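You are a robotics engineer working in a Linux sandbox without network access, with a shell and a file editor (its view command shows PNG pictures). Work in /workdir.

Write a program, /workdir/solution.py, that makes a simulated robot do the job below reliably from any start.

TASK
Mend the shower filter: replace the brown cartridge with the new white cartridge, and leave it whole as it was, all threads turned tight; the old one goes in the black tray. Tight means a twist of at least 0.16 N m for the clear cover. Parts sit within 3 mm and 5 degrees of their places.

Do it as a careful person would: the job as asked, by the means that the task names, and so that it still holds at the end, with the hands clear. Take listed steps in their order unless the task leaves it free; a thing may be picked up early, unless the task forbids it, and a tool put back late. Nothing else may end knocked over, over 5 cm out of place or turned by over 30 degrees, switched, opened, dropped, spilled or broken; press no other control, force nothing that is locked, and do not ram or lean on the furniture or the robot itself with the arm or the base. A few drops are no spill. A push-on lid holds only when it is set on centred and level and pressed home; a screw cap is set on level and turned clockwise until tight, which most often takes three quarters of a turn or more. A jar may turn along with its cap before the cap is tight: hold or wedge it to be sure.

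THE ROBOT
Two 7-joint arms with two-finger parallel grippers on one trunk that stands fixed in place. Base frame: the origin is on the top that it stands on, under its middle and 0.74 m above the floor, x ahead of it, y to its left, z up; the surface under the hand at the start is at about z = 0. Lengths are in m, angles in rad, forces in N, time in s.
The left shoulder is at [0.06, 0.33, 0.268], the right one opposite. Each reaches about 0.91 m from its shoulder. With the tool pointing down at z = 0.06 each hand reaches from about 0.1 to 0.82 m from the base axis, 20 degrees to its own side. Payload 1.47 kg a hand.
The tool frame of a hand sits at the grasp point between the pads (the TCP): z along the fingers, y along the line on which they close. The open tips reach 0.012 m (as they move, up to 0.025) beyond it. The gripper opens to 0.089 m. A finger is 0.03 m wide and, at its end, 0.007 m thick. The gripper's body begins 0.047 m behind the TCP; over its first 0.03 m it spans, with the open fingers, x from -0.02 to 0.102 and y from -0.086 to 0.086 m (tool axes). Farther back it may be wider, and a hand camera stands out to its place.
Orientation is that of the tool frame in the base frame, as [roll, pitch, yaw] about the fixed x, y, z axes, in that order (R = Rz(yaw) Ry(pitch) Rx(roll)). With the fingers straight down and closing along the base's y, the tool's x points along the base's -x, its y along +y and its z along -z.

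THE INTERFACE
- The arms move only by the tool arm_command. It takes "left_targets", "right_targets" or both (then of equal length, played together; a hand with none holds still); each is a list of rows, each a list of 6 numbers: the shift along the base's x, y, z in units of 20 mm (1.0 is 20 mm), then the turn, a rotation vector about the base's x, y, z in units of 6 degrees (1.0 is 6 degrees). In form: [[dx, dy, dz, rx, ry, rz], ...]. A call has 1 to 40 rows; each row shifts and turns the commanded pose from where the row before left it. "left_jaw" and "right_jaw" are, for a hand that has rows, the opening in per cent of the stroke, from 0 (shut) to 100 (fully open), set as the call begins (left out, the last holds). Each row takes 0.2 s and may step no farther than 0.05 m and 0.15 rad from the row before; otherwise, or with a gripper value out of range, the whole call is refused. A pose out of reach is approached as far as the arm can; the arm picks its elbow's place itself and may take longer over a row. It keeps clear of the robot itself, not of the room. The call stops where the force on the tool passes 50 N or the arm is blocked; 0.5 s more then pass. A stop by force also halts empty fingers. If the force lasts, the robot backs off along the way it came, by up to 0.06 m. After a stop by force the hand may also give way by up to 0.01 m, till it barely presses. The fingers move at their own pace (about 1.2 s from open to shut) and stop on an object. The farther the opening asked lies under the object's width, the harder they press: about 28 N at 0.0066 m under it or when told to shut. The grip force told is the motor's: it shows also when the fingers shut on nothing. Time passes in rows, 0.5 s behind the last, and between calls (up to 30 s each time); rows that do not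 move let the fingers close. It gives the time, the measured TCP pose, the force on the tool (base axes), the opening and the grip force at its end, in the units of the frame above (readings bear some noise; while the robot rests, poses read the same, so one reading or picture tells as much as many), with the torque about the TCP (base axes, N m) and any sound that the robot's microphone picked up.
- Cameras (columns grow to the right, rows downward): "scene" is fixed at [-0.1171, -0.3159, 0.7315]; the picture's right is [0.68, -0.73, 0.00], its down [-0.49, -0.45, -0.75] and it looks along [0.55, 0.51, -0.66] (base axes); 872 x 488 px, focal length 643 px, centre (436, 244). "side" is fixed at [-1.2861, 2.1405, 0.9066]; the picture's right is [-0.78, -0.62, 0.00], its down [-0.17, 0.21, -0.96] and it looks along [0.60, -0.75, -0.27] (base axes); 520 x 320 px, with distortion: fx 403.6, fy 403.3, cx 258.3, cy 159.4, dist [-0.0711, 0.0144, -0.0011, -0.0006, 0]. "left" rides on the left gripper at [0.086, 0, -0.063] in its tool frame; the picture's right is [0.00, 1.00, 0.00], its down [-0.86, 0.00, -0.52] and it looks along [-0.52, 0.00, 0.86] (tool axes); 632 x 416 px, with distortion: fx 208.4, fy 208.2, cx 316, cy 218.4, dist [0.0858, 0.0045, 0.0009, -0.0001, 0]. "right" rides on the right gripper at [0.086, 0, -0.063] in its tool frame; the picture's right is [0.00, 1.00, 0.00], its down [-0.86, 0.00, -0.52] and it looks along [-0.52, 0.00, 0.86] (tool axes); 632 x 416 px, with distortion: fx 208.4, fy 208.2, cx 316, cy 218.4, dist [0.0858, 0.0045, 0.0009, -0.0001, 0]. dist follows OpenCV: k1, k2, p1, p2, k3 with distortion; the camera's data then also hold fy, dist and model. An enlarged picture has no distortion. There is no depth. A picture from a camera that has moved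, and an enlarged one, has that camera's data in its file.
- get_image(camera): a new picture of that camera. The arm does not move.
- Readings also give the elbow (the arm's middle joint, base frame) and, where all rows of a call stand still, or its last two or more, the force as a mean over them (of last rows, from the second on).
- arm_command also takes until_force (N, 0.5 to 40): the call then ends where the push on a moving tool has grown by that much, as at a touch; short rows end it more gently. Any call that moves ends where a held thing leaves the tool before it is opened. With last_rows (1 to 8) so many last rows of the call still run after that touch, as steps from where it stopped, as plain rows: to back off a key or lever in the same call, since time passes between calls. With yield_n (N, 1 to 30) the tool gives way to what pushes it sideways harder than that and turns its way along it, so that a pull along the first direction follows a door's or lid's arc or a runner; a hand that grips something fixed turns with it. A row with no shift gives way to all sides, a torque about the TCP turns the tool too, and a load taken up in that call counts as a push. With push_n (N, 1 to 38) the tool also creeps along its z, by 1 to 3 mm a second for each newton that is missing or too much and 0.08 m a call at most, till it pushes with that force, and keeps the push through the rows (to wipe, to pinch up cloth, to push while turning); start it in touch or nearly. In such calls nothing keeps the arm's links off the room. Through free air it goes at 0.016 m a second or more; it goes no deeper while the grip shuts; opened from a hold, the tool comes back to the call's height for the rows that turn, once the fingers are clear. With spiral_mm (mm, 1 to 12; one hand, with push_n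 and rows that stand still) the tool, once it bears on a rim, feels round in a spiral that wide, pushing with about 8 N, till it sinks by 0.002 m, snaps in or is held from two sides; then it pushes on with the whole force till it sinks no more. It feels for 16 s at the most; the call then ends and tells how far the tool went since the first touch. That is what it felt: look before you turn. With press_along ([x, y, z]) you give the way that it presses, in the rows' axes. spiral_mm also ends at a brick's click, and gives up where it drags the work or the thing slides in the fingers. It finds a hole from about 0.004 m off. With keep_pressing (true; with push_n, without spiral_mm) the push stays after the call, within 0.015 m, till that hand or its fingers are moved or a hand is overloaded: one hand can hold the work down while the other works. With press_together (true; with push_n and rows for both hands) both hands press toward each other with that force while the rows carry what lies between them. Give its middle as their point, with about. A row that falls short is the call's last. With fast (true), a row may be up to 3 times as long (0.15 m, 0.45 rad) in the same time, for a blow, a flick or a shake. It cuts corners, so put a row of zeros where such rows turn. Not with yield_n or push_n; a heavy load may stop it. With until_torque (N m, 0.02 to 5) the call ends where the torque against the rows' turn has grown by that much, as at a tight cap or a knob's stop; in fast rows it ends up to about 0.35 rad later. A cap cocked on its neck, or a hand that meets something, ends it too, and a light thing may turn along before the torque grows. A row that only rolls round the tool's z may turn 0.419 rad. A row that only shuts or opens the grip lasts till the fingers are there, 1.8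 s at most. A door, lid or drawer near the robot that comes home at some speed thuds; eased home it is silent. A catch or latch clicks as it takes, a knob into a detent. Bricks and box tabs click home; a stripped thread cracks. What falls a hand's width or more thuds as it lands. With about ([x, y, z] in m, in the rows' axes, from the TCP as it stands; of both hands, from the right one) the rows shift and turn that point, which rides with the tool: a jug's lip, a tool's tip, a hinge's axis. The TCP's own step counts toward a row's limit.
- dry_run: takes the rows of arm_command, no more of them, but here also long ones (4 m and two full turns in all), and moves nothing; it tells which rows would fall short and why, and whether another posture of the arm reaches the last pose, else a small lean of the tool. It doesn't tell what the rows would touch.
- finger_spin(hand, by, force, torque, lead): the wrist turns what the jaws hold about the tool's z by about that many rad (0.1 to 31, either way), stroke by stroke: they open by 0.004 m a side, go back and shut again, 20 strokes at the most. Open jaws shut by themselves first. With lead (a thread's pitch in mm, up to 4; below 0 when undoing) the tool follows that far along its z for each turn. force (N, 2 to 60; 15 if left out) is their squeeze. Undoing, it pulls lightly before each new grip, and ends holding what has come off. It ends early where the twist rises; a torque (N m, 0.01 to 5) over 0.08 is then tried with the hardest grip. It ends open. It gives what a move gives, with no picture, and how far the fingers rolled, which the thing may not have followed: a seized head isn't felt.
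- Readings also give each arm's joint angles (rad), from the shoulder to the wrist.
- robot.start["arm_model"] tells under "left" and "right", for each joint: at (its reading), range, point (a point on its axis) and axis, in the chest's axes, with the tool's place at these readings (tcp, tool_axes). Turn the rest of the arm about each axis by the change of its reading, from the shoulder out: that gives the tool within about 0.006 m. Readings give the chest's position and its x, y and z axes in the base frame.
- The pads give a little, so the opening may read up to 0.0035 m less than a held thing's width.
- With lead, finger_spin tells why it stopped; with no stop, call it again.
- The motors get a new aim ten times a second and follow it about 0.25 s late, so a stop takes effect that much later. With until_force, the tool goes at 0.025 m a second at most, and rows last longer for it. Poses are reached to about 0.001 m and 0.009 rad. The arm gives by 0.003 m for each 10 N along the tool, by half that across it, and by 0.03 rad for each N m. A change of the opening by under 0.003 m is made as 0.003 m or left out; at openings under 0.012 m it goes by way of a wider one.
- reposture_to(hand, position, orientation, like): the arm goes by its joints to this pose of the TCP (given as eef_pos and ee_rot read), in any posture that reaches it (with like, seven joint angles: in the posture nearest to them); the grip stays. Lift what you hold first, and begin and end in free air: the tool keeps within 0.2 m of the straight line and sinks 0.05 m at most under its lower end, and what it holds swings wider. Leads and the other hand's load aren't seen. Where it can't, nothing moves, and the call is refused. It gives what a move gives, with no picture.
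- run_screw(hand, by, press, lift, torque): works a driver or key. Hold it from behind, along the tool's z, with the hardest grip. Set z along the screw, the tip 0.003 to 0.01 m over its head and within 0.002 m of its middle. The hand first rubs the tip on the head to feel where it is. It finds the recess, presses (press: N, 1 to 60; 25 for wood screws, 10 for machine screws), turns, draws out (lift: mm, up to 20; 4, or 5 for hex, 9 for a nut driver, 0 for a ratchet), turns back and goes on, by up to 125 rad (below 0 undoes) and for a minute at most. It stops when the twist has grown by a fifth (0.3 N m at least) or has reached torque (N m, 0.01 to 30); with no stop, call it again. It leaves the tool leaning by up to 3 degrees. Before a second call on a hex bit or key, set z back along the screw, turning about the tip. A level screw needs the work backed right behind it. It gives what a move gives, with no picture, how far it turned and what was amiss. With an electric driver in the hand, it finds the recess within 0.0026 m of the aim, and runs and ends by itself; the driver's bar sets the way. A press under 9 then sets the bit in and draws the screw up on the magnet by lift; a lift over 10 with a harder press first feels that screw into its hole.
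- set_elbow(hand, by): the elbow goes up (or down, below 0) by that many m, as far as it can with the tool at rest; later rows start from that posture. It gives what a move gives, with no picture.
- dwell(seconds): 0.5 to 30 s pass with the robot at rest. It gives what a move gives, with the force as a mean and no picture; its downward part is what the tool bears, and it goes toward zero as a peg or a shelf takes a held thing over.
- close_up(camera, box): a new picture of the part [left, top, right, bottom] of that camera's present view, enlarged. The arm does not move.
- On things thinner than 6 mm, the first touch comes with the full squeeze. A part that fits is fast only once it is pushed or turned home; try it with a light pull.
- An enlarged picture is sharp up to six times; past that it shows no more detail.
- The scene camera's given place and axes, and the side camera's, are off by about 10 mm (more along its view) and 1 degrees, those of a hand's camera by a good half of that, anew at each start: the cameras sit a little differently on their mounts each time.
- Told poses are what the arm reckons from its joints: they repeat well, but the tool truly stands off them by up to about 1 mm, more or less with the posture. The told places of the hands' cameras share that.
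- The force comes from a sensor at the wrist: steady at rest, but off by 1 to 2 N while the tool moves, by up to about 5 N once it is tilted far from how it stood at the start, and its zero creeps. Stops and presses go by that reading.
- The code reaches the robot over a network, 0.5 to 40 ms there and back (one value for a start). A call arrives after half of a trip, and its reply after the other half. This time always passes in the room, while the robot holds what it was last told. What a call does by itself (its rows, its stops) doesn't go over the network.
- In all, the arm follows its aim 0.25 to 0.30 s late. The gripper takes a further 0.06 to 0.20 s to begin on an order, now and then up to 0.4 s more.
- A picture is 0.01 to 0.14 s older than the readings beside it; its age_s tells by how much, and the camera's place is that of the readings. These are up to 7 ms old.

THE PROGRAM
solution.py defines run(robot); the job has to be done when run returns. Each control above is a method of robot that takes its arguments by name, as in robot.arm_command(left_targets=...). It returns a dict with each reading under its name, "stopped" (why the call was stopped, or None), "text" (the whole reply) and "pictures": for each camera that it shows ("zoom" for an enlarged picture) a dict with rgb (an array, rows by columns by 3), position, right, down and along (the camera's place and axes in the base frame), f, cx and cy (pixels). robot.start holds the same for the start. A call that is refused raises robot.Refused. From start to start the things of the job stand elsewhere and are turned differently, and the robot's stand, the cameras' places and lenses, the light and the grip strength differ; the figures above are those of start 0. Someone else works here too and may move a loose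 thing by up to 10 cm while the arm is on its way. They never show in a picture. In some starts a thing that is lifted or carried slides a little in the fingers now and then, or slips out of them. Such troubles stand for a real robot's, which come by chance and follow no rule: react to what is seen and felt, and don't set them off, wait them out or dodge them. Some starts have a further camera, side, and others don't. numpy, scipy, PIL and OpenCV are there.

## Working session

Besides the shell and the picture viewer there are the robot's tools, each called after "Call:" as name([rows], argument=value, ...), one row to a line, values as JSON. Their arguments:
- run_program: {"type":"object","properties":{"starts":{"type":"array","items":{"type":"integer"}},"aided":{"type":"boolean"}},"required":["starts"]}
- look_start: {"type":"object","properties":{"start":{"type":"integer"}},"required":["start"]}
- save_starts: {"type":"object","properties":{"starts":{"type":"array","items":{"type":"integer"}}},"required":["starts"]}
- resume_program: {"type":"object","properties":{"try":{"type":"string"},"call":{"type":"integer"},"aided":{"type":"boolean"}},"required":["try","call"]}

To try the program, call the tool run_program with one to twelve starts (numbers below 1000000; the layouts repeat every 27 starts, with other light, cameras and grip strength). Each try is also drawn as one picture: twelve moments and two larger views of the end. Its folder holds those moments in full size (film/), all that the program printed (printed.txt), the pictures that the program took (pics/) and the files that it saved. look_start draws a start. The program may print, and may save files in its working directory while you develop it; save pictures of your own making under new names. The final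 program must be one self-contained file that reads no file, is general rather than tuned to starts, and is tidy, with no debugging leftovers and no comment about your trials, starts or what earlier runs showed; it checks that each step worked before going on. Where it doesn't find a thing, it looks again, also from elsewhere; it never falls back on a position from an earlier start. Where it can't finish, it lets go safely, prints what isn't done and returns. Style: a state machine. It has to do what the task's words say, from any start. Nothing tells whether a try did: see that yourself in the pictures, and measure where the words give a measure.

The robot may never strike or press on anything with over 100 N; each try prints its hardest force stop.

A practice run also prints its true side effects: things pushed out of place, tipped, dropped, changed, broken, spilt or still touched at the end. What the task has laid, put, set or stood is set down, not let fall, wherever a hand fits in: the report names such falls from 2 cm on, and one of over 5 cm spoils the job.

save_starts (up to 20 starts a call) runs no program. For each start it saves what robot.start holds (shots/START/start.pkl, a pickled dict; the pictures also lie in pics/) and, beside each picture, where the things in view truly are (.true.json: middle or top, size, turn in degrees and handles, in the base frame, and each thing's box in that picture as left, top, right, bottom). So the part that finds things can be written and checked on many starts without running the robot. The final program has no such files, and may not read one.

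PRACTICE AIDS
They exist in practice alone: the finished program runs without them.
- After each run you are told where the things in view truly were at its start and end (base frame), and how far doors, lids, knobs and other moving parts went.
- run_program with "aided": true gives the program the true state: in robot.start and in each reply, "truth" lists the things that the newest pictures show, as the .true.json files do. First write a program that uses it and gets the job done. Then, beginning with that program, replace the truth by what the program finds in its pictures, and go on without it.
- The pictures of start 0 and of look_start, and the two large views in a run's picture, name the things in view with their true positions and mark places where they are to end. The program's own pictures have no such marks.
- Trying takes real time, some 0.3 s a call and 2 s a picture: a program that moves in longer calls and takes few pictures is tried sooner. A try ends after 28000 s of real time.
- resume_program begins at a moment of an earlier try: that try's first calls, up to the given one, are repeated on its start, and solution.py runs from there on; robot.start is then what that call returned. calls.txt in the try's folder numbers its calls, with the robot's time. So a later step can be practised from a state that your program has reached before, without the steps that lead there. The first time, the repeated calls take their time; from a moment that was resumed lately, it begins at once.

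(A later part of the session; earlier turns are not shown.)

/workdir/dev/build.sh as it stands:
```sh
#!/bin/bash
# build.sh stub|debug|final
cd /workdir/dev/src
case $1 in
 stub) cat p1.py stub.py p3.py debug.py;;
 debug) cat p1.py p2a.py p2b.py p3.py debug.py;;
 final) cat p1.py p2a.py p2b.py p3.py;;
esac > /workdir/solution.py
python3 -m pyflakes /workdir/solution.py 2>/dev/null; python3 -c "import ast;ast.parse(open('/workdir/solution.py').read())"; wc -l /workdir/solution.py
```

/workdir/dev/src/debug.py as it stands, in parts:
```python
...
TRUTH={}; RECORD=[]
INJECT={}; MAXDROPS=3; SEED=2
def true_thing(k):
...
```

```bash
cd /workdir; cat dev/g.sh; for s in 2709 2705 2743; do echo == $s; grep -B9 -A3 "no proper grip" runs/040_start$s/log.txt | cut -c1-190; done; echo; grep -B9 -A3 "meet something" runs/040_start2710/log.txt | cut -c1-190
```

```text
#!/bin/bash
# g.sh RUN pattern before after [exclude]
grep -m1 -B$3 -A$4 -E "$2" /workdir/runs/$1/log.txt | sed 's/  */ /g; s/\[ /[/g; s/ \]/]/g; s/\/glide//; s/\/rest//; s/ t [0-9.]* / /; s/ q \[[^]]*\]//; s/: the force on the tool changed//; s/.stopped.: //; s/[a-z_]*\/\([a-z_]*\/[a-z_]*\) /\1 /' | grep -v -E "${5:-close_up}" | cut -c1-150
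== 2709
STATE pick seal left cpu 46
  #277 pick/approach/travel/swing l t 452.0 [0.3828 0.0803 0.175 ] F [0.  0.1 0.3] Mz 0.0 w 0.018 0.1 q [ 0.6 -0.1  0.   2.4  0.   0.9  0.1] 
  #278 approach/spread/jaw/rest l t 454.2 [0.3828 0.0803 0.175 ] F [0.  0.1 0.4] Mz 0.0 w 0.049 0.1 q [ 0.6 -0.1  0.   2.4  0.   0.9  0.1] 
  #279 approach/locate/review/look get_image
      V sift 25 1.54 1.38 1.07 0.71 seal e[ 0.   0.2 -0. ] tilt 0/0
  #280 locate/find/sight/look close_up
      V sight fit 0.93 seal e[-0.6 -0.1 -0. ] tilt 0/0 
  #281 pick/grasp/feel/glide l t 462.6 [0.3833 0.0806 0.027 ] F [ 0.2 -0.1 -0.1] Mz 0.0 w 0.049 0.0 q [ 0.6  0.2  0.   2.5 -0.   0.5  0.1] 
  #282 grasp/grip/jaw/rest l t 464.2 [0.3832 0.0807 0.0269] F [ 0.2 -0.1 -0.1] Mz 0.0 w 0.0 22.6 q [ 0.6  0.2  0.   2.5 -0.   0.5  0.1] 
pick: the left hand has no proper grip on the seal
STATE recover seal left cpu 47
  #283 recover/back_off/jaw/rest l t 465.4 [0.3832 0.0807 0.0269] F [ 0.2 -0.2 -0.1] Mz 0.0 w 0.018 0.1 q [ 0.6  0.2  0.   2.5 -0.   0.5  0.1] 
  #284 recover/back_off/rise/glide l t 468.9 [0.3829 0.0806 0.1754] F [ 0.2 -0.2  0. ] Mz -0.01 w 0.018 0.1 q [ 0.6 -0.1  0.   2.4  0.   0.9  0.1] 
== 2705
STATE pick sieve left cpu 40
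  #244 pick/approach/travel/swing l t 389.1 [0.4059 0.0197 0.1738] F [ 0.6  0.2 -0.2] Mz 0.0 w 0.0175 0.0 q [ 0.8  0.  -0.   2.2  0.   0.9 -0.7] 
  #245 approach/spread/jaw/rest l t 390.5 [0.4057 0.0196 0.1741] F [ 0.5  0.2 -0.4] Mz 0.0 w 0.0621 0.0 q [ 0.8  0.  -0.   2.2  0.   0.9 -0.7] 
  #246 approach/locate/review/look get_image
      V sift 25 0.69 0.68 0.59 0.59 sieve e[ 2.6 -0.1  0. ] tilt 0/0
  #247 locate/find/sight/look close_up
      V sight fit 0.91 sieve e[-1.4 -0.3  0. ] tilt 0/0 
  #248 pick/grasp/feel/glide l t 398.9 [0.406  0.02   0.0263] F [ 0.4  0.2 -0.1] Mz 0.01 w 0.0621 0.0 q [ 0.7  0.3 -0.   2.3  0.   0.5 -0.7] 
  #249 grasp/grip/jaw/rest l t 400.7 [0.4062 0.0201 0.0263] F [ 0.5 -0.2 -0.1] Mz 0.0 w 0.0 22.4 q [ 0.7  0.3 -0.   2.3  0.   0.5 -0.7] 
pick: the left hand has no proper grip on the sieve
STATE recover sieve left cpu 40
  #250 recover/back_off/jaw/rest l t 401.8 [0.4061 0.0201 0.0263] F [ 0.5  0.  -0.1] Mz 0.01 w 0.0181 0.0 q [ 0.7  0.3 -0.   2.3  0.   0.5 -0.7] 
  #251 recover/back_off/rise/glide l t 405.4 [0.4053 0.0193 0.1745] F [ 0.5  0.3 -0.3] Mz 0.0 w 0.0181 0.0 q [ 0.7  0.  -0.   2.2  0.   0.9 -0.7] 
== 2743
STATE pick sieve left cpu 73
  #285 pick/approach/travel/swing l t 430.6 [0.2459 0.0148 0.1743] F [ 0.  -0.3 -0.1] Mz -0.01 w 0.0176 0.0 q [ 1.  -0.3  0.   2.5  0.   0.9 -0.4] 
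  #286 approach/spread/jaw/rest l t 432.2 [0.2458 0.015  0.1742] F [ 0.  -0.2 -0.2] Mz -0.01 w 0.0614 0.1 q [ 1.  -0.3  0.   2.5  0.   0.9 -0.4] 
  #287 approach/locate/review/look get_image
      V sift 25 0.65 0.63 0.58 0.40 sieve e[ 0.4 -0.9  0. ] tilt 0/0
  #288 locate/find/sight/look close_up
      V sight fit 0.87 sieve e[-0.6 -0.2  0. ] tilt 0/0 
  #289 pick/grasp/feel/glide l t 440.6 [0.2454 0.0153 0.026 ] F [ 0.  -0.4 -0.2] Mz -0.01 w 0.0614 0.0 q [ 1.   0.1  0.   2.6 -0.   0.4 -0.4] 
  #290 grasp/grip/jaw/rest l t 442.4 [0.2453 0.0153 0.026 ] F [ 0.  -0.3 -0.3] Mz 0.0 w 0.0 19.9 q [ 1.   0.1  0.   2.6 -0.   0.4 -0.4] 
pick: the left hand has no proper grip on the sieve
STATE recover sieve left cpu 73
  #291 recover/back_off/jaw/rest l t 443.8 [0.2453 0.0154 0.0259] F [ 0.  -0.4 -0.2] Mz -0.01 w 0.0179 0.0 q [ 1.   0.1  0.   2.6 -0.   0.4 -0.4] 
  #292 recover/back_off/rise/glide l t 447.4 [0.2451 0.0149 0.1748] F [ 0.  -0.3 -0.4] Mz -0.01 w 0.0179 0.1 q [ 1.  -0.3  0.1  2.5  0.   0.9 -0.4] 

  #418 approach/spread/jaw/rest r t 600.6 [ 0.3678 -0.0019  0.1709] F [0.2 0.6 0. ] Mz -0.01 w 0.0796 0.0 q [ 1.   0.  -0.2  2.2  0.   0.9  1.7] 
      T red seal [0.526, 0.039, 0.097] -165.0 0
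  #419 approach/locate/review/look get_image
      V sift 25 0.51 0.31 0.20 0.17 cover e[ 0.2 -0.4 -0.5] tilt 0/0
  #420 locate/find/sight/look close_up
      V sight fit 0.78 cover e[-0.3 -0.6 -0.5] tilt 0/0 
  #421 pick/grasp/feel/glide r t 605.4 [ 0.3676 -0.0017  0.1008] F [-0.4  0.1  1.5] Mz -0.02 w 0.0796 0.0 q [ 1.   0.1 -0.2  2.3  0.   0.7  1.7] {'stopped': 'row 20 d): the force on the tool
  #422 pick/grasp/feel/glide r t 606.6 [ 0.3681 -0.001   0.1002] F [-0.2 -0.3  1.6] Mz -0.04 w 0.0799 0.3 q [ 1.   0.1 -0.2  2.3  0.   0.7  1.7] {'stopped': 'row 3 (): the force on the tool 
  #423 pick/grasp/feel/glide r t 607.7 [ 0.3686 -0.0009  0.0997] F [-0.8  1.   2.5] Mz 0.0 w 0.0799 0.7 q [ 1.   0.1 -0.1  2.3  0.   0.7  1.7] {'stopped': 'row 3 (): the force on the tool ch
pick: the fingers meet something over the cover
STATE recover cover right cpu 55
  #424 recover/back_off/rise/glide r t 609.9 [ 0.3672 -0.0021  0.1739] F [ 0.1  0.6 -0.1] Mz -0.02 w 0.0796 0.0 q [ 1.  -0.  -0.1  2.2 -0.   0.9  1.7] 
STATE pick cover right cpu 55
```

```bash
cd /workdir; grep -n "slipped" runs/040_start2743/log.txt; awk '/slipped/{f=1} f{print; n++} n>150{exit}' runs/040_start2743/log.txt | grep -v "^  #" | cut -c1-170 | head -60
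```

```text
123:park: the cover slipped from the fingers
park: the cover slipped from the fingers
STATE recover cover left cpu 24
STATE search cover left cpu 24
      T clear cover [0.184, -0.085, 0.043] 3.0 0
      V sift 8281 0.59 0.50 0.18 cover e[ 1.  -0.7 -0.5] tilt 0/0
      V sight fit 0.79 cover e[ 0.6 -0.4 -0.5] tilt 0/0 
      V sight fit 0.79 cover e[ 0.6 -0.3 -0.5] tilt 0/0 
      V sight fit 0.81 cover e[ 0.6 -0.3 -0.5] tilt 0/0 
      V sight fit 0.81 cover e[ 0.6 -0.3 -0.5] tilt 0/0 
      V sift 89304 0.30 0.30 0.22 cover e[ 32.6 -46.9  -9. ] tilt 90/0
      V sight fit 0.44 cover e[ 33.9 -47.4  -9. ] tilt 90/0 
      V sight fit 0.43 cover e[ 34.  -47.7  -9. ] tilt 90/0 
      V sight fit 0.18 cover e[-23.5 -65.1 -14. ] tilt 90/0 
      V sift 8281 0.64 0.49 0.33 cover e[ 0.8 -0.  -0.5] tilt 180/0
      V sight fit 0.51 cover e[ 1.1 -0.8 -0.5] tilt 180/0 
      V sight fit 0.51 cover e[ 1.1 -0.7 -0.5] tilt 180/0 
      V sight fit 0.51 cover e[ 1.  -0.8 -0.5] tilt 180/0 
      V sight fit 0.52 cover e[ 1.1 -0.9 -0.5] tilt 180/0 
      V sight fit 0.26 cover e[105.4 -32.    4.5] tilt 180/0 
      V sift 8281 0.62 0.55 0.21 cover e[-0.7  0.1 -6.1] tilt 1/0
      V sight fit 0.82 cover e[ 0.6 -0.3 -0.8] tilt 0/0 
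      V sight fit 0.82 cover e[ 0.6 -0.3 -0.8] tilt 0/0 
      V sight fit 0.81 cover e[ 0.6 -0.4 -0.8] tilt 0/0 
      V sight fit 0.81 cover e[ 0.6 -0.3 -0.8] tilt 1/0 
      V sift 89304 0.36 0.34 0.23 cover e[ 37.3 -42.4 -16.3] tilt 92/0
      V sight fit 0.46 cover e[ 33.1 -43.2 -10.8] tilt 90/0 
      V sight fit 0.46 cover e[ 33.2 -43.7  -8.3] tilt 90/0 
      V sight fit 0.19 cover e[-26.6 -65.1 -17.8] tilt 92/0 
      V sift 26 0.07 0.05 0.04 cover e[ 20.8 196.8  87. ] tilt 23/0
      V sift 100000 0.62 0.61 0.60 cover e[ 21.7 170.3  11.1] tilt 147/0
      V sight fit 0.45 cover e[ 26.8 171.   13.4] tilt 148/0 
      V sight fit 0.51 cover e[ 27.2 170.8  13.9] tilt 148/0 
      V sight fit 0.50 cover e[ 22.  190.  -16.5] tilt 147/0 
      V sight fit 0.49 cover e[ 22.2 190.9 -18.8] tilt 148/0 
      V sight fit 0.50 cover e[ 27.3 170.4  14.5] tilt 148/0 
      V sight fit 0.51 cover e[ 27.4 170.7  14. ] tilt 148/0 
      V sift 8281 0.56 0.19 0.15 cover e[-0.6  0.1 -0.5] tilt 0/0
      V sight fit 0.84 cover e[ 0.4  0.2 -0.5] tilt 0/0 
      V sight fit 0.80 cover e[ 0.3  0.2 -0.5] tilt 0/0 
      V sift 89304 0.27 0.22 0.21 cover e[152.3  42.   -9. ] tilt 90/0
      V sight fit 0.33 cover e[150.7  37.5  -9. ] tilt 90/0 
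      V sight fit 0.24 cover e[-188.4    5.1  -14. ] tilt 90/0 
      V sight fit 0.25 cover e[131.1  33.6  -9. ] tilt 90/0 
      V sift 8281 0.56 0.39 0.22 cover e[-0.9  1.6 -0.5] tilt 180/0
      V sight fit 0.54 cover e[ 0.3  0.8 -0.5] tilt 180/0 
      V sight fit 0.53 cover e[ 0.1  1.3 -0.5] tilt 180/0 
      V sight fit 0.53 cover e[ 0.2  0.6 -0.5] tilt 180/0 
      V sight fit 0.55 cover e[ 0.3  0.6 -0.5] tilt 180/0 
      V sight fit 0.20 cover e[-4.4 15.1 -0.5] tilt 180/0 
      V sift 8281 0.57 0.36 0.25 cover e[-1.   1.2  0.3] tilt 1/0
      V sight fit 0.79 cover e[ 0.3  0.2 -0.7] tilt 0/0 
      V sight fit 0.82 cover e[ 0.4  0.2 -0.6] tilt 0/0 
      V sight fit 0.25 cover e[-1.4  6.4 -9.9] tilt 13/0 
      V sight fit 0.22 cover e[12.3 16.7  0.7] tilt 7/0 
      V sift 89304 0.37 0.34 0.27 cover e[144.8  45.7   6.3] tilt 97/0
      V sight fit 0.45 cover e[140.3  41.2  16.1] tilt 97/0 
      V sight fit 0.47 cover e[139.4  41.   16.2] tilt 97/0 
      V sight fit 0.30 cover e[-188.1    2.4  -14. ] tilt 85/0 
      V sight fit 0.36 cover e[92.9 38.6  8.2] tilt 98/0 
      V sift 26 0.00 0.00 0.00 cover e[ 21.2 199.7  34.5] tilt 0/0
```

```bash
cd /workdir; for s in 2709 2705 2743; do echo == $s; grep -A12 "no proper grip" runs/040_start$s/log.txt | grep -E "  T |V sight" | cut -c1-150; done; echo == 2710;  grep -A14 "meet something" runs/040_start2710/log.txt | grep -E "  T |V sight"| cut -c1-150; sed -i 's/^INJECT={}; MAXDROPS=3; SEED=2/INJECT={OLD:.3,NEW:.3,SIEVE:.1,SEAL:.1,COVER:.3}; MAXDROPS=2; SEED=5/' dev/src/debug.py; dev/build.sh debug
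```

```text
== 2709
      T red seal [0.351, 0.122, 0.005] 99.0 0
      V sight fit 0.89 seal e[-0.7 -0.3 -0. ] tilt 0/0 
== 2705
      T steel sieve [0.387, 0.086, 0.005] -42.0 0
      V sight fit 0.84 sieve e[-0.8 -0.7  0. ] tilt 0/0 
== 2743
      T steel sieve [0.326, 0.035, 0.005] -7.0 0
      V sight fit 0.86 sieve e[-0.4  0.2 -0. ] tilt 0/0 
== 2710
      T clear cover [0.423, 0.021, 0.043] 162.0 0
      V sight fit 0.89 cover e[-0.1  0.  -0.5] tilt 0/0 
1922 /workdir/solution.py
```

```bash
cd /workdir; cat dev/src/p2b.py
```

```text
# ------------------------------------------------------------------- scene

# How finely a thing is searched for: the step in m, and the headings in degrees.
SEARCH_STEPS = {BODY: (0.007, range(0, 180, 15)), SCRAP: (0.015, range(0, 180, 10)),
                SPARES: (0.02, range(0, 180, 10)), LEAFLET: (0.025, range(0, 360, 6))}
LIKELY = 0.2  # score in a whole picture from which a place is worth a closer look
CLEAR = 0.36  # share of its outline that lies on edges when a thing is seen where it is expected
SURE = 0.5    # the same for a thing that is searched for
AS_IT_IS = np.zeros((1, 3)), np.eye(3)[None]
ASTRAY = 0.13  # how far round its last place a thing is looked for first
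MOUNT_ERRORS = np.array([0.005, 0.005, 0.011, 0.01, 0.01, 0.01])  # usual ones in a camera's told place and axes
DEPTH_ERRORS = MOUNT_ERRORS[2] * np.arange(-2, 3)


@dataclass
class Sighting:
    fit: float
    view: View
    seen: Thing  # the group's first thing as it appears, with the camera's errors
    group: list


@dataclass
class Guess:
    merit: float
    thing: Thing
    arm: Arm  # whose camera saw it

    def like(self, other):
        play = 0.008 if self.arm.calibrated and other.arm.calibrated else 0.025
        return norm(self.thing.middle - other.thing.middle) < play and self.thing.axes[:, 2] @ other.thing.axes[:, 2] > 0.95


class Scene:
    """What is known of the things, and the ways to renew it from pictures."""

    def __init__(self, arms):
        self.arms = arms
        self.things = {}  # all that is not in a hand
        self.stack = []   # the parts on the filter's body, from below
        self.whole = {}   # each arm's newest whole picture

    def names(self, name):
        """The names of all that moves along with a thing."""
        return [BODY] + self.stack if name == BODY or name in self.stack else [name]

    def group(self, name):
        return [self.things[n] for n in self.names(name)]

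    def note(self, group):
        self.things.update({thing.kind: thing for thing in group})

    def shift(self, name, by):
        self.note([thing.moved(by) for thing in self.group(name)])

    def floor(self, points):
        return TRAY_FLOOR * sum(self.things[name].covers(points) for name in TRAYS)

    def carrier(self, name):
        """The thing on whose axis a part sits in the filter."""
        return self.things[self.stack[0] if name in (SIEVE, SEAL) and self.stack else BODY]

    def mount(self, name, z):
        carrier = self.carrier(name)
        self.things[name] = Thing(name, carrier.axis_at(z), carrier.axes)
        if name not in self.stack:
            self.stack.append(name)

    # Poses in which a thing may be, each as feet, axes and the step between them.

    def resting(self, kind, middle, reach, tilt=0):
        step, headings = (0.009, range(0, 360, 15)) if tilt == 90 else SEARCH_STEPS.get(kind, (0.006, [0]))
        feet = np.repeat(grid(middle, reach, step), len(headings), 0)
        feet = feet[self.floor(feet) == 0] if kind == BODY else feet
        axes = turn(Z, np.resize(headings, len(feet)) * DEG) @ turn(Y, tilt * DEG)
        if kind in PARTS:
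            feet[:, 2] = self.floor(feet) - Thing(kind, np.zeros(3), axes[0]).bottom
        return feet, axes, step

    def perched(self, kind):
        part, random = PARTS[kind], np.random.default_rng(0)
        axes = Rotation.random(100000, random).as_matrix()
        top = part.mouth + max(part.radius, part.height / 2)
        middles = self.things[BODY].foot + random.uniform((-0.05, -0.05, 0.02), (0.05, 0.05, top), (len(axes), 3))
        return middles - axes[:, :, 2] * part.height / 2, axes, 0.011

    def threaded(self, kind):
        carrier, heights = self.carrier(kind), np.arange(PARTS[kind].seat, PARTS[kind].mouth + 0.002, 0.003)
        return np.array([carrier.axis_at(z) for z in heights]), np.array([carrier.axes] * len(heights)), 0.003

    # Pictures.

    def look(self, arm, group=None, hands=True):
        """Take a picture, enlarged on a group of things if one is given."""
        balls = np.vstack([np.column_stack(a.balls(a.joints)[:2]) for a in self.arms if hands or a is not arm])
        if group is None:
            self.whole[arm] = View(arm, arm.call("get_image", camera=arm.side)["pictures"][arm.side], balls)
            return self.whole[arm]
        box = self.whole[arm].frame(Shape(group, 0.008).edges[:, :3], 0.018)
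        return View(arm, arm.robot.close_up(camera=arm.side, box=box)["pictures"]["zoom"], balls)

    def discover(self, views):
        """Find the things in pictures of the whole workplace; tell what is still missing."""
        for name in (LEAFLET, SCRAP, SPARES):
            if name not in self.things:
                score, group = sift(views, [Thing(name, np.zeros(3))], *self.resting(name, *WORKPLACE), count=3)[0]
                if score < LIKELY * len(views):
                    return name
                self.note(group)
        for name, view in product((BODY, NEW), self.whole.values()):
            view.blank(self.things[LEAFLET])
            inside = [OLD, SIEVE, SEAL, COVER] if name == BODY else []
            group = [Thing(name, np.zeros(3))] + [Thing(kind, Z * PARTS[kind].seat) for kind in inside]
            if name not in self.things and self.find(view, group, *(WORKPLACE if inside else (self.things[SPARES].foot, 0.2))):
                self.stack += inside
        return next((name for name in (BODY, NEW) if name not in self.things), None)

    def sight(self, arm, group, askew=False, view=None):
        """Match a group of things in an enlarged picture; what is inside the filter may lean in it."""
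        view, pivot = view or self.look(arm, group), group[0].middle
        inside = [thing.kind for thing in group[1:] if thing.kind != COVER]

        def placed(offsets):
            lean, rotation = Rotation.from_rotvec([(*offsets[6:], 0), offsets[3:6]]).as_matrix()
            return [(thing.moved(0, lean, group[1].foot) if thing.kind in inside else thing)
                    .moved(offsets[:3], rotation, pivot) for thing in group]

        height, tilt = (0.006, 0.1) if askew else (0.0007, 0.005) if arm.calibrated else (0.005, 0.015)
        spread = np.array([0.004, 0.004, height, tilt, tilt, 0.12, 0.02, 0.02])
        away = np.r_[unit(pivot - view.pose[0]), np.zeros(5)]
        matches = [view.match(placed, spread, away * depth) for depth in ([0] if arm.calibrated else DEPTH_ERRORS)]
        offsets, fit = max(matches, key=lambda match: match[1])
        return Sighting(fit, view, placed(offsets)[0], placed(offsets * (1, 1, askew, askew, askew, 1, 1, 1)))

    def find(self, view, group, middle, reach=ASTRAY):
        """Find a standing group within some reach of a point; None if it is not seen there."""
        kind = group[0].kind
        for score, found in sift([view], group, *self.resting(kind, middle, reach), count=4):
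            if score > LIKELY and not self.taken(found[0]):
                sighting = self.sight(view.arm, found) if kind in TURNED else Sighting(0.9 * score, view, found[0], found)
                if sighting.fit > SURE:
                    self.note(sighting.group)
                    return sighting
        return None

    def taken(self, thing):
        """Whether the other cartridge is at this one's place."""
        twin = self.things.get({OLD: NEW, NEW: OLD}.get(thing.kind))
        return twin is not None and norm(twin.middle - thing.middle) < 0.02

    def review(self, arm, but=()):
        """Take a whole picture and follow the things in it that have left their places."""
        view = self.look(arm)
        for name in sorted(set(self.things) - {*self.stack, *but}, key=lambda name: (name != LEAFLET, name)):
            shape = Shape(self.group(name), 0.008)
            edging, share = view.edging(shape, *AS_IT_IS, 0.005)
            near = name not in TURNED or norm(self.things[name].foot - view.pose[0]) < 0.4
            if near and share > 0.6 and edging + view.colouring(shape, *AS_IT_IS, hastily=False) < 1.5 * LIKELY * share:
                self.find(view, self.group(name), self.things[name].foot)
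            if name == LEAFLET:
                view.blank(self.things[LEAFLET])
        return view

    def locate(self, arm, name):
        """See a thing at or near its last place."""
        view, group = self.review(arm, but=self.names(name)), self.group(name)
        first, askew = group[0], group[0].tilt > 0.01
        for reach in () if askew else (0.015, ASTRAY) if name in TURNED else (ASTRAY,):
            sighting = self.find(view, group, first.foot, reach)
            if sighting:
                return sighting
        sighting = self.sight(arm, group, askew) if name in TURNED else None
        if not sighting or sighting.fit < CLEAR + 0.1 * askew:
            raise Lost(first, "is not at its place")
        self.note(sighting.group)
        return sighting

    def seek(self, arm, name):
        """Look under the hand for a thing that may have fallen; tell the poses that it may be in."""
        view = self.review(arm, but=self.names(name))
        if name not in PARTS:
            return [Guess(1.0, self.things[name], arm)] if self.find(view, self.group(name), view.pose[0], 0.27) else []
        pools = [(self.resting(name, view.pose[0], 0.27, tilt), askew)
                 for tilt, askew in ((0, False), (90, False), (180, False), (0, True), (90, True))]
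        guesses = []
        for pool, askew in pools + [(self.threaded(name), True), (self.perched(name), True)]:
            for score, group in sift([view], self.group(name), *pool, count=3, askew=askew):
                if score > LIKELY and self.credible(view, group[0]):
                    sighting = self.sight(arm, group, askew)
                    if sighting.fit > CLEAR:
                        sighting = self.sight(arm, sighting.group, askew, sighting.view)
                    thing = sighting.group[0]
                    if name in (SIEVE, SEAL) and thing.tilt > np.pi / 2:
                        thing = thing.moved(0, turn(thing.axes[:, 0], np.pi), thing.middle)
                    on_stem = name in (OLD, NEW) and thing.tilt > 120 * DEG  # any drum fits with its stem hidden
                    if sighting.fit > SURE + 0.1 * askew and self.rests(thing):
                        merit = sighting.fit - CLEAR + score / 5 - 0.1 * askew
                        guesses.append(Guess(merit / 3 if on_stem else merit, thing, arm))
        return sorted(guesses, key=lambda guess: -guess.merit)

    def conclude(self, rounds, needed):
        """Take the best guess that enough rounds of looking bear out; tell whether there is one."""
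        rated = []
        for guess in chain(*rounds):
            merits = [max((other.merit for other in guesses if other.like(guess)), default=0) for guesses in rounds]
            if np.count_nonzero(merits) >= needed:
                rated.append((sum(merits) + guess.merit, guess.thing))
        if rated and rated[0][1].kind in PARTS:
            self.accept(max(rated, key=lambda pair: pair[0])[1])
        return bool(rated)

    def credible(self, view, thing):
        """Whether a picture shows enough of a part in this pose to tell it from other things."""
        shape = Shape([thing], 0.008)
        if self.taken(thing) or view.edging(shape, *AS_IT_IS, 0.005)[1] < 0.8:
            return False
        if thing.kind == SIEVE:  # seen edge on, it is like any pair of lines
            return abs(unit(thing.middle - view.pose[0]) @ thing.axes[:, 2]) > 0.3
        return thing.kind in (NEW, COVER) or view.colouring(shape, *AS_IT_IS, hastily=False) > 0.1

    def in_filter(self, thing):
        """Whether a part stands on the axis of what carries it in the filter."""
        part = PARTS[thing.kind]
        return (not thing.fallen and part.seat - 0.004 < thing.foot[2] < part.mouth + 0.004
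                and norm(thing.foot - self.carrier(thing.kind).axis_at(thing.foot[2])) < 0.006)

    def level(self, thing):
        """Whether a part stands or lies flat on the table or in a tray."""
        return abs(np.sin(2 * thing.tilt)) < 0.25 and abs(thing.bottom - self.floor(thing.middle)) < 0.008

    def rests(self, thing):
        """Whether something bears a part in this pose."""
        points = Shape([thing], 0.004).outline(thing.middle + X + Y)[0]
        others = [other for other in self.things.values() if other.kind != thing.kind]
        leaning = thing.bottom > -0.006 and min(other.distance(points).min() for other in others) < 0.015
        core = at_height(thing.middle, 0.02) if self.level(thing) else thing.middle
        apart = all(other.distance(core) > 0 for other in others if other.kind in (BODY, COVER, LEAFLET))
        return apart and (self.level(thing) or leaning)

    def accept(self, thing):
        """Note where a part has come to rest."""
        name = thing.kind
        if self.in_filter(thing):
            self.mount(name, thing.foot[2])
        elif self.level(thing) and not thing.fallen:
            self.things[name] = Thing(name, at_height(thing.middle, self.floor(thing.middle)))
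        else:
            self.things[name] = thing

    def inspect(self, arm):
        """See how the held part sits between the fingers, which may have squashed it."""
        held, axes = arm.carried(), arm.axes
        squash = axes @ np.diag([1, arm.opening / PARTS[SEAL].grip_width if held.kind == SEAL else 1, 1]) @ axes.T

        def placed(offsets, form=squash):
            return [held.moved(axes @ offsets[:3], form @ Rotation.from_rotvec(axes[:, :2] @ offsets[3:]).as_matrix(),
                               arm.tcp + 0.015 * axes[:, 2])]

        slides = np.arange(0, PARTS[held.kind].height - PARTS[held.kind].grip_at, 0.012)
        view = self.look(arm, [held, held.moved(-Z * slides[-1])], hands=False)
        offsets, fit = view.match(placed, np.array([0.0015, 0.0007, 0.0015, 0.015, 0.04]))
        for swing, slide in product((0, -0.2, 0.2, -0.4, 0.4), slides):
            slid, merit = view.match(placed, np.array([0.005, 0.0007, 0.005, 0.015, 0.12]), np.r_[-slide * axes[2], 0, swing])
            merit -= 0.02 + 4 * norm(slid[:3]) + 0.2 * abs(slid[4])  # a greater change needs better proof
            if merit > fit:
                offsets, fit = slid, merit
            if fit > SURE + 0.1:
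                break
        if fit > CLEAR:
            arm.take(placed(offsets, np.eye(3))[0])

    def calibrate(self, arm, sightings):
        """Correct the camera's mount so that the filter, as seen from several sides, stands upright in one place."""
        rows, wanted = [np.eye(6, 8) / MOUNT_ERRORS[:, None]], [np.zeros(6)]
        for sighting in sightings:
            (eye, axes), seen = sighting.view.pose, sighting.seen
            for shift, lever, aim, error, noise in ((axes, seen.foot - eye, -np.eye(3, 2), seen.foot, 0.0006),
                                                    (0 * axes, Z, np.zeros((3, 2)), seen.axes[:, 2] - Z, 0.004)):
                rows.append(np.hstack([shift, np.cross(axes.T, lever).T, aim]) / noise)
                wanted.append(-error / noise)
        solution, misfit = np.linalg.lstsq(np.vstack(rows), np.concatenate(wanted), rcond=None)[:2]
        if misfit[0] > 100:
            raise Stuck("the views of the filter disagree")
        arm.mount, arm.calibrated = solution[:6], True
        self.shift(BODY, at_height(solution[6:], 0) - self.things[BODY].foot)
```

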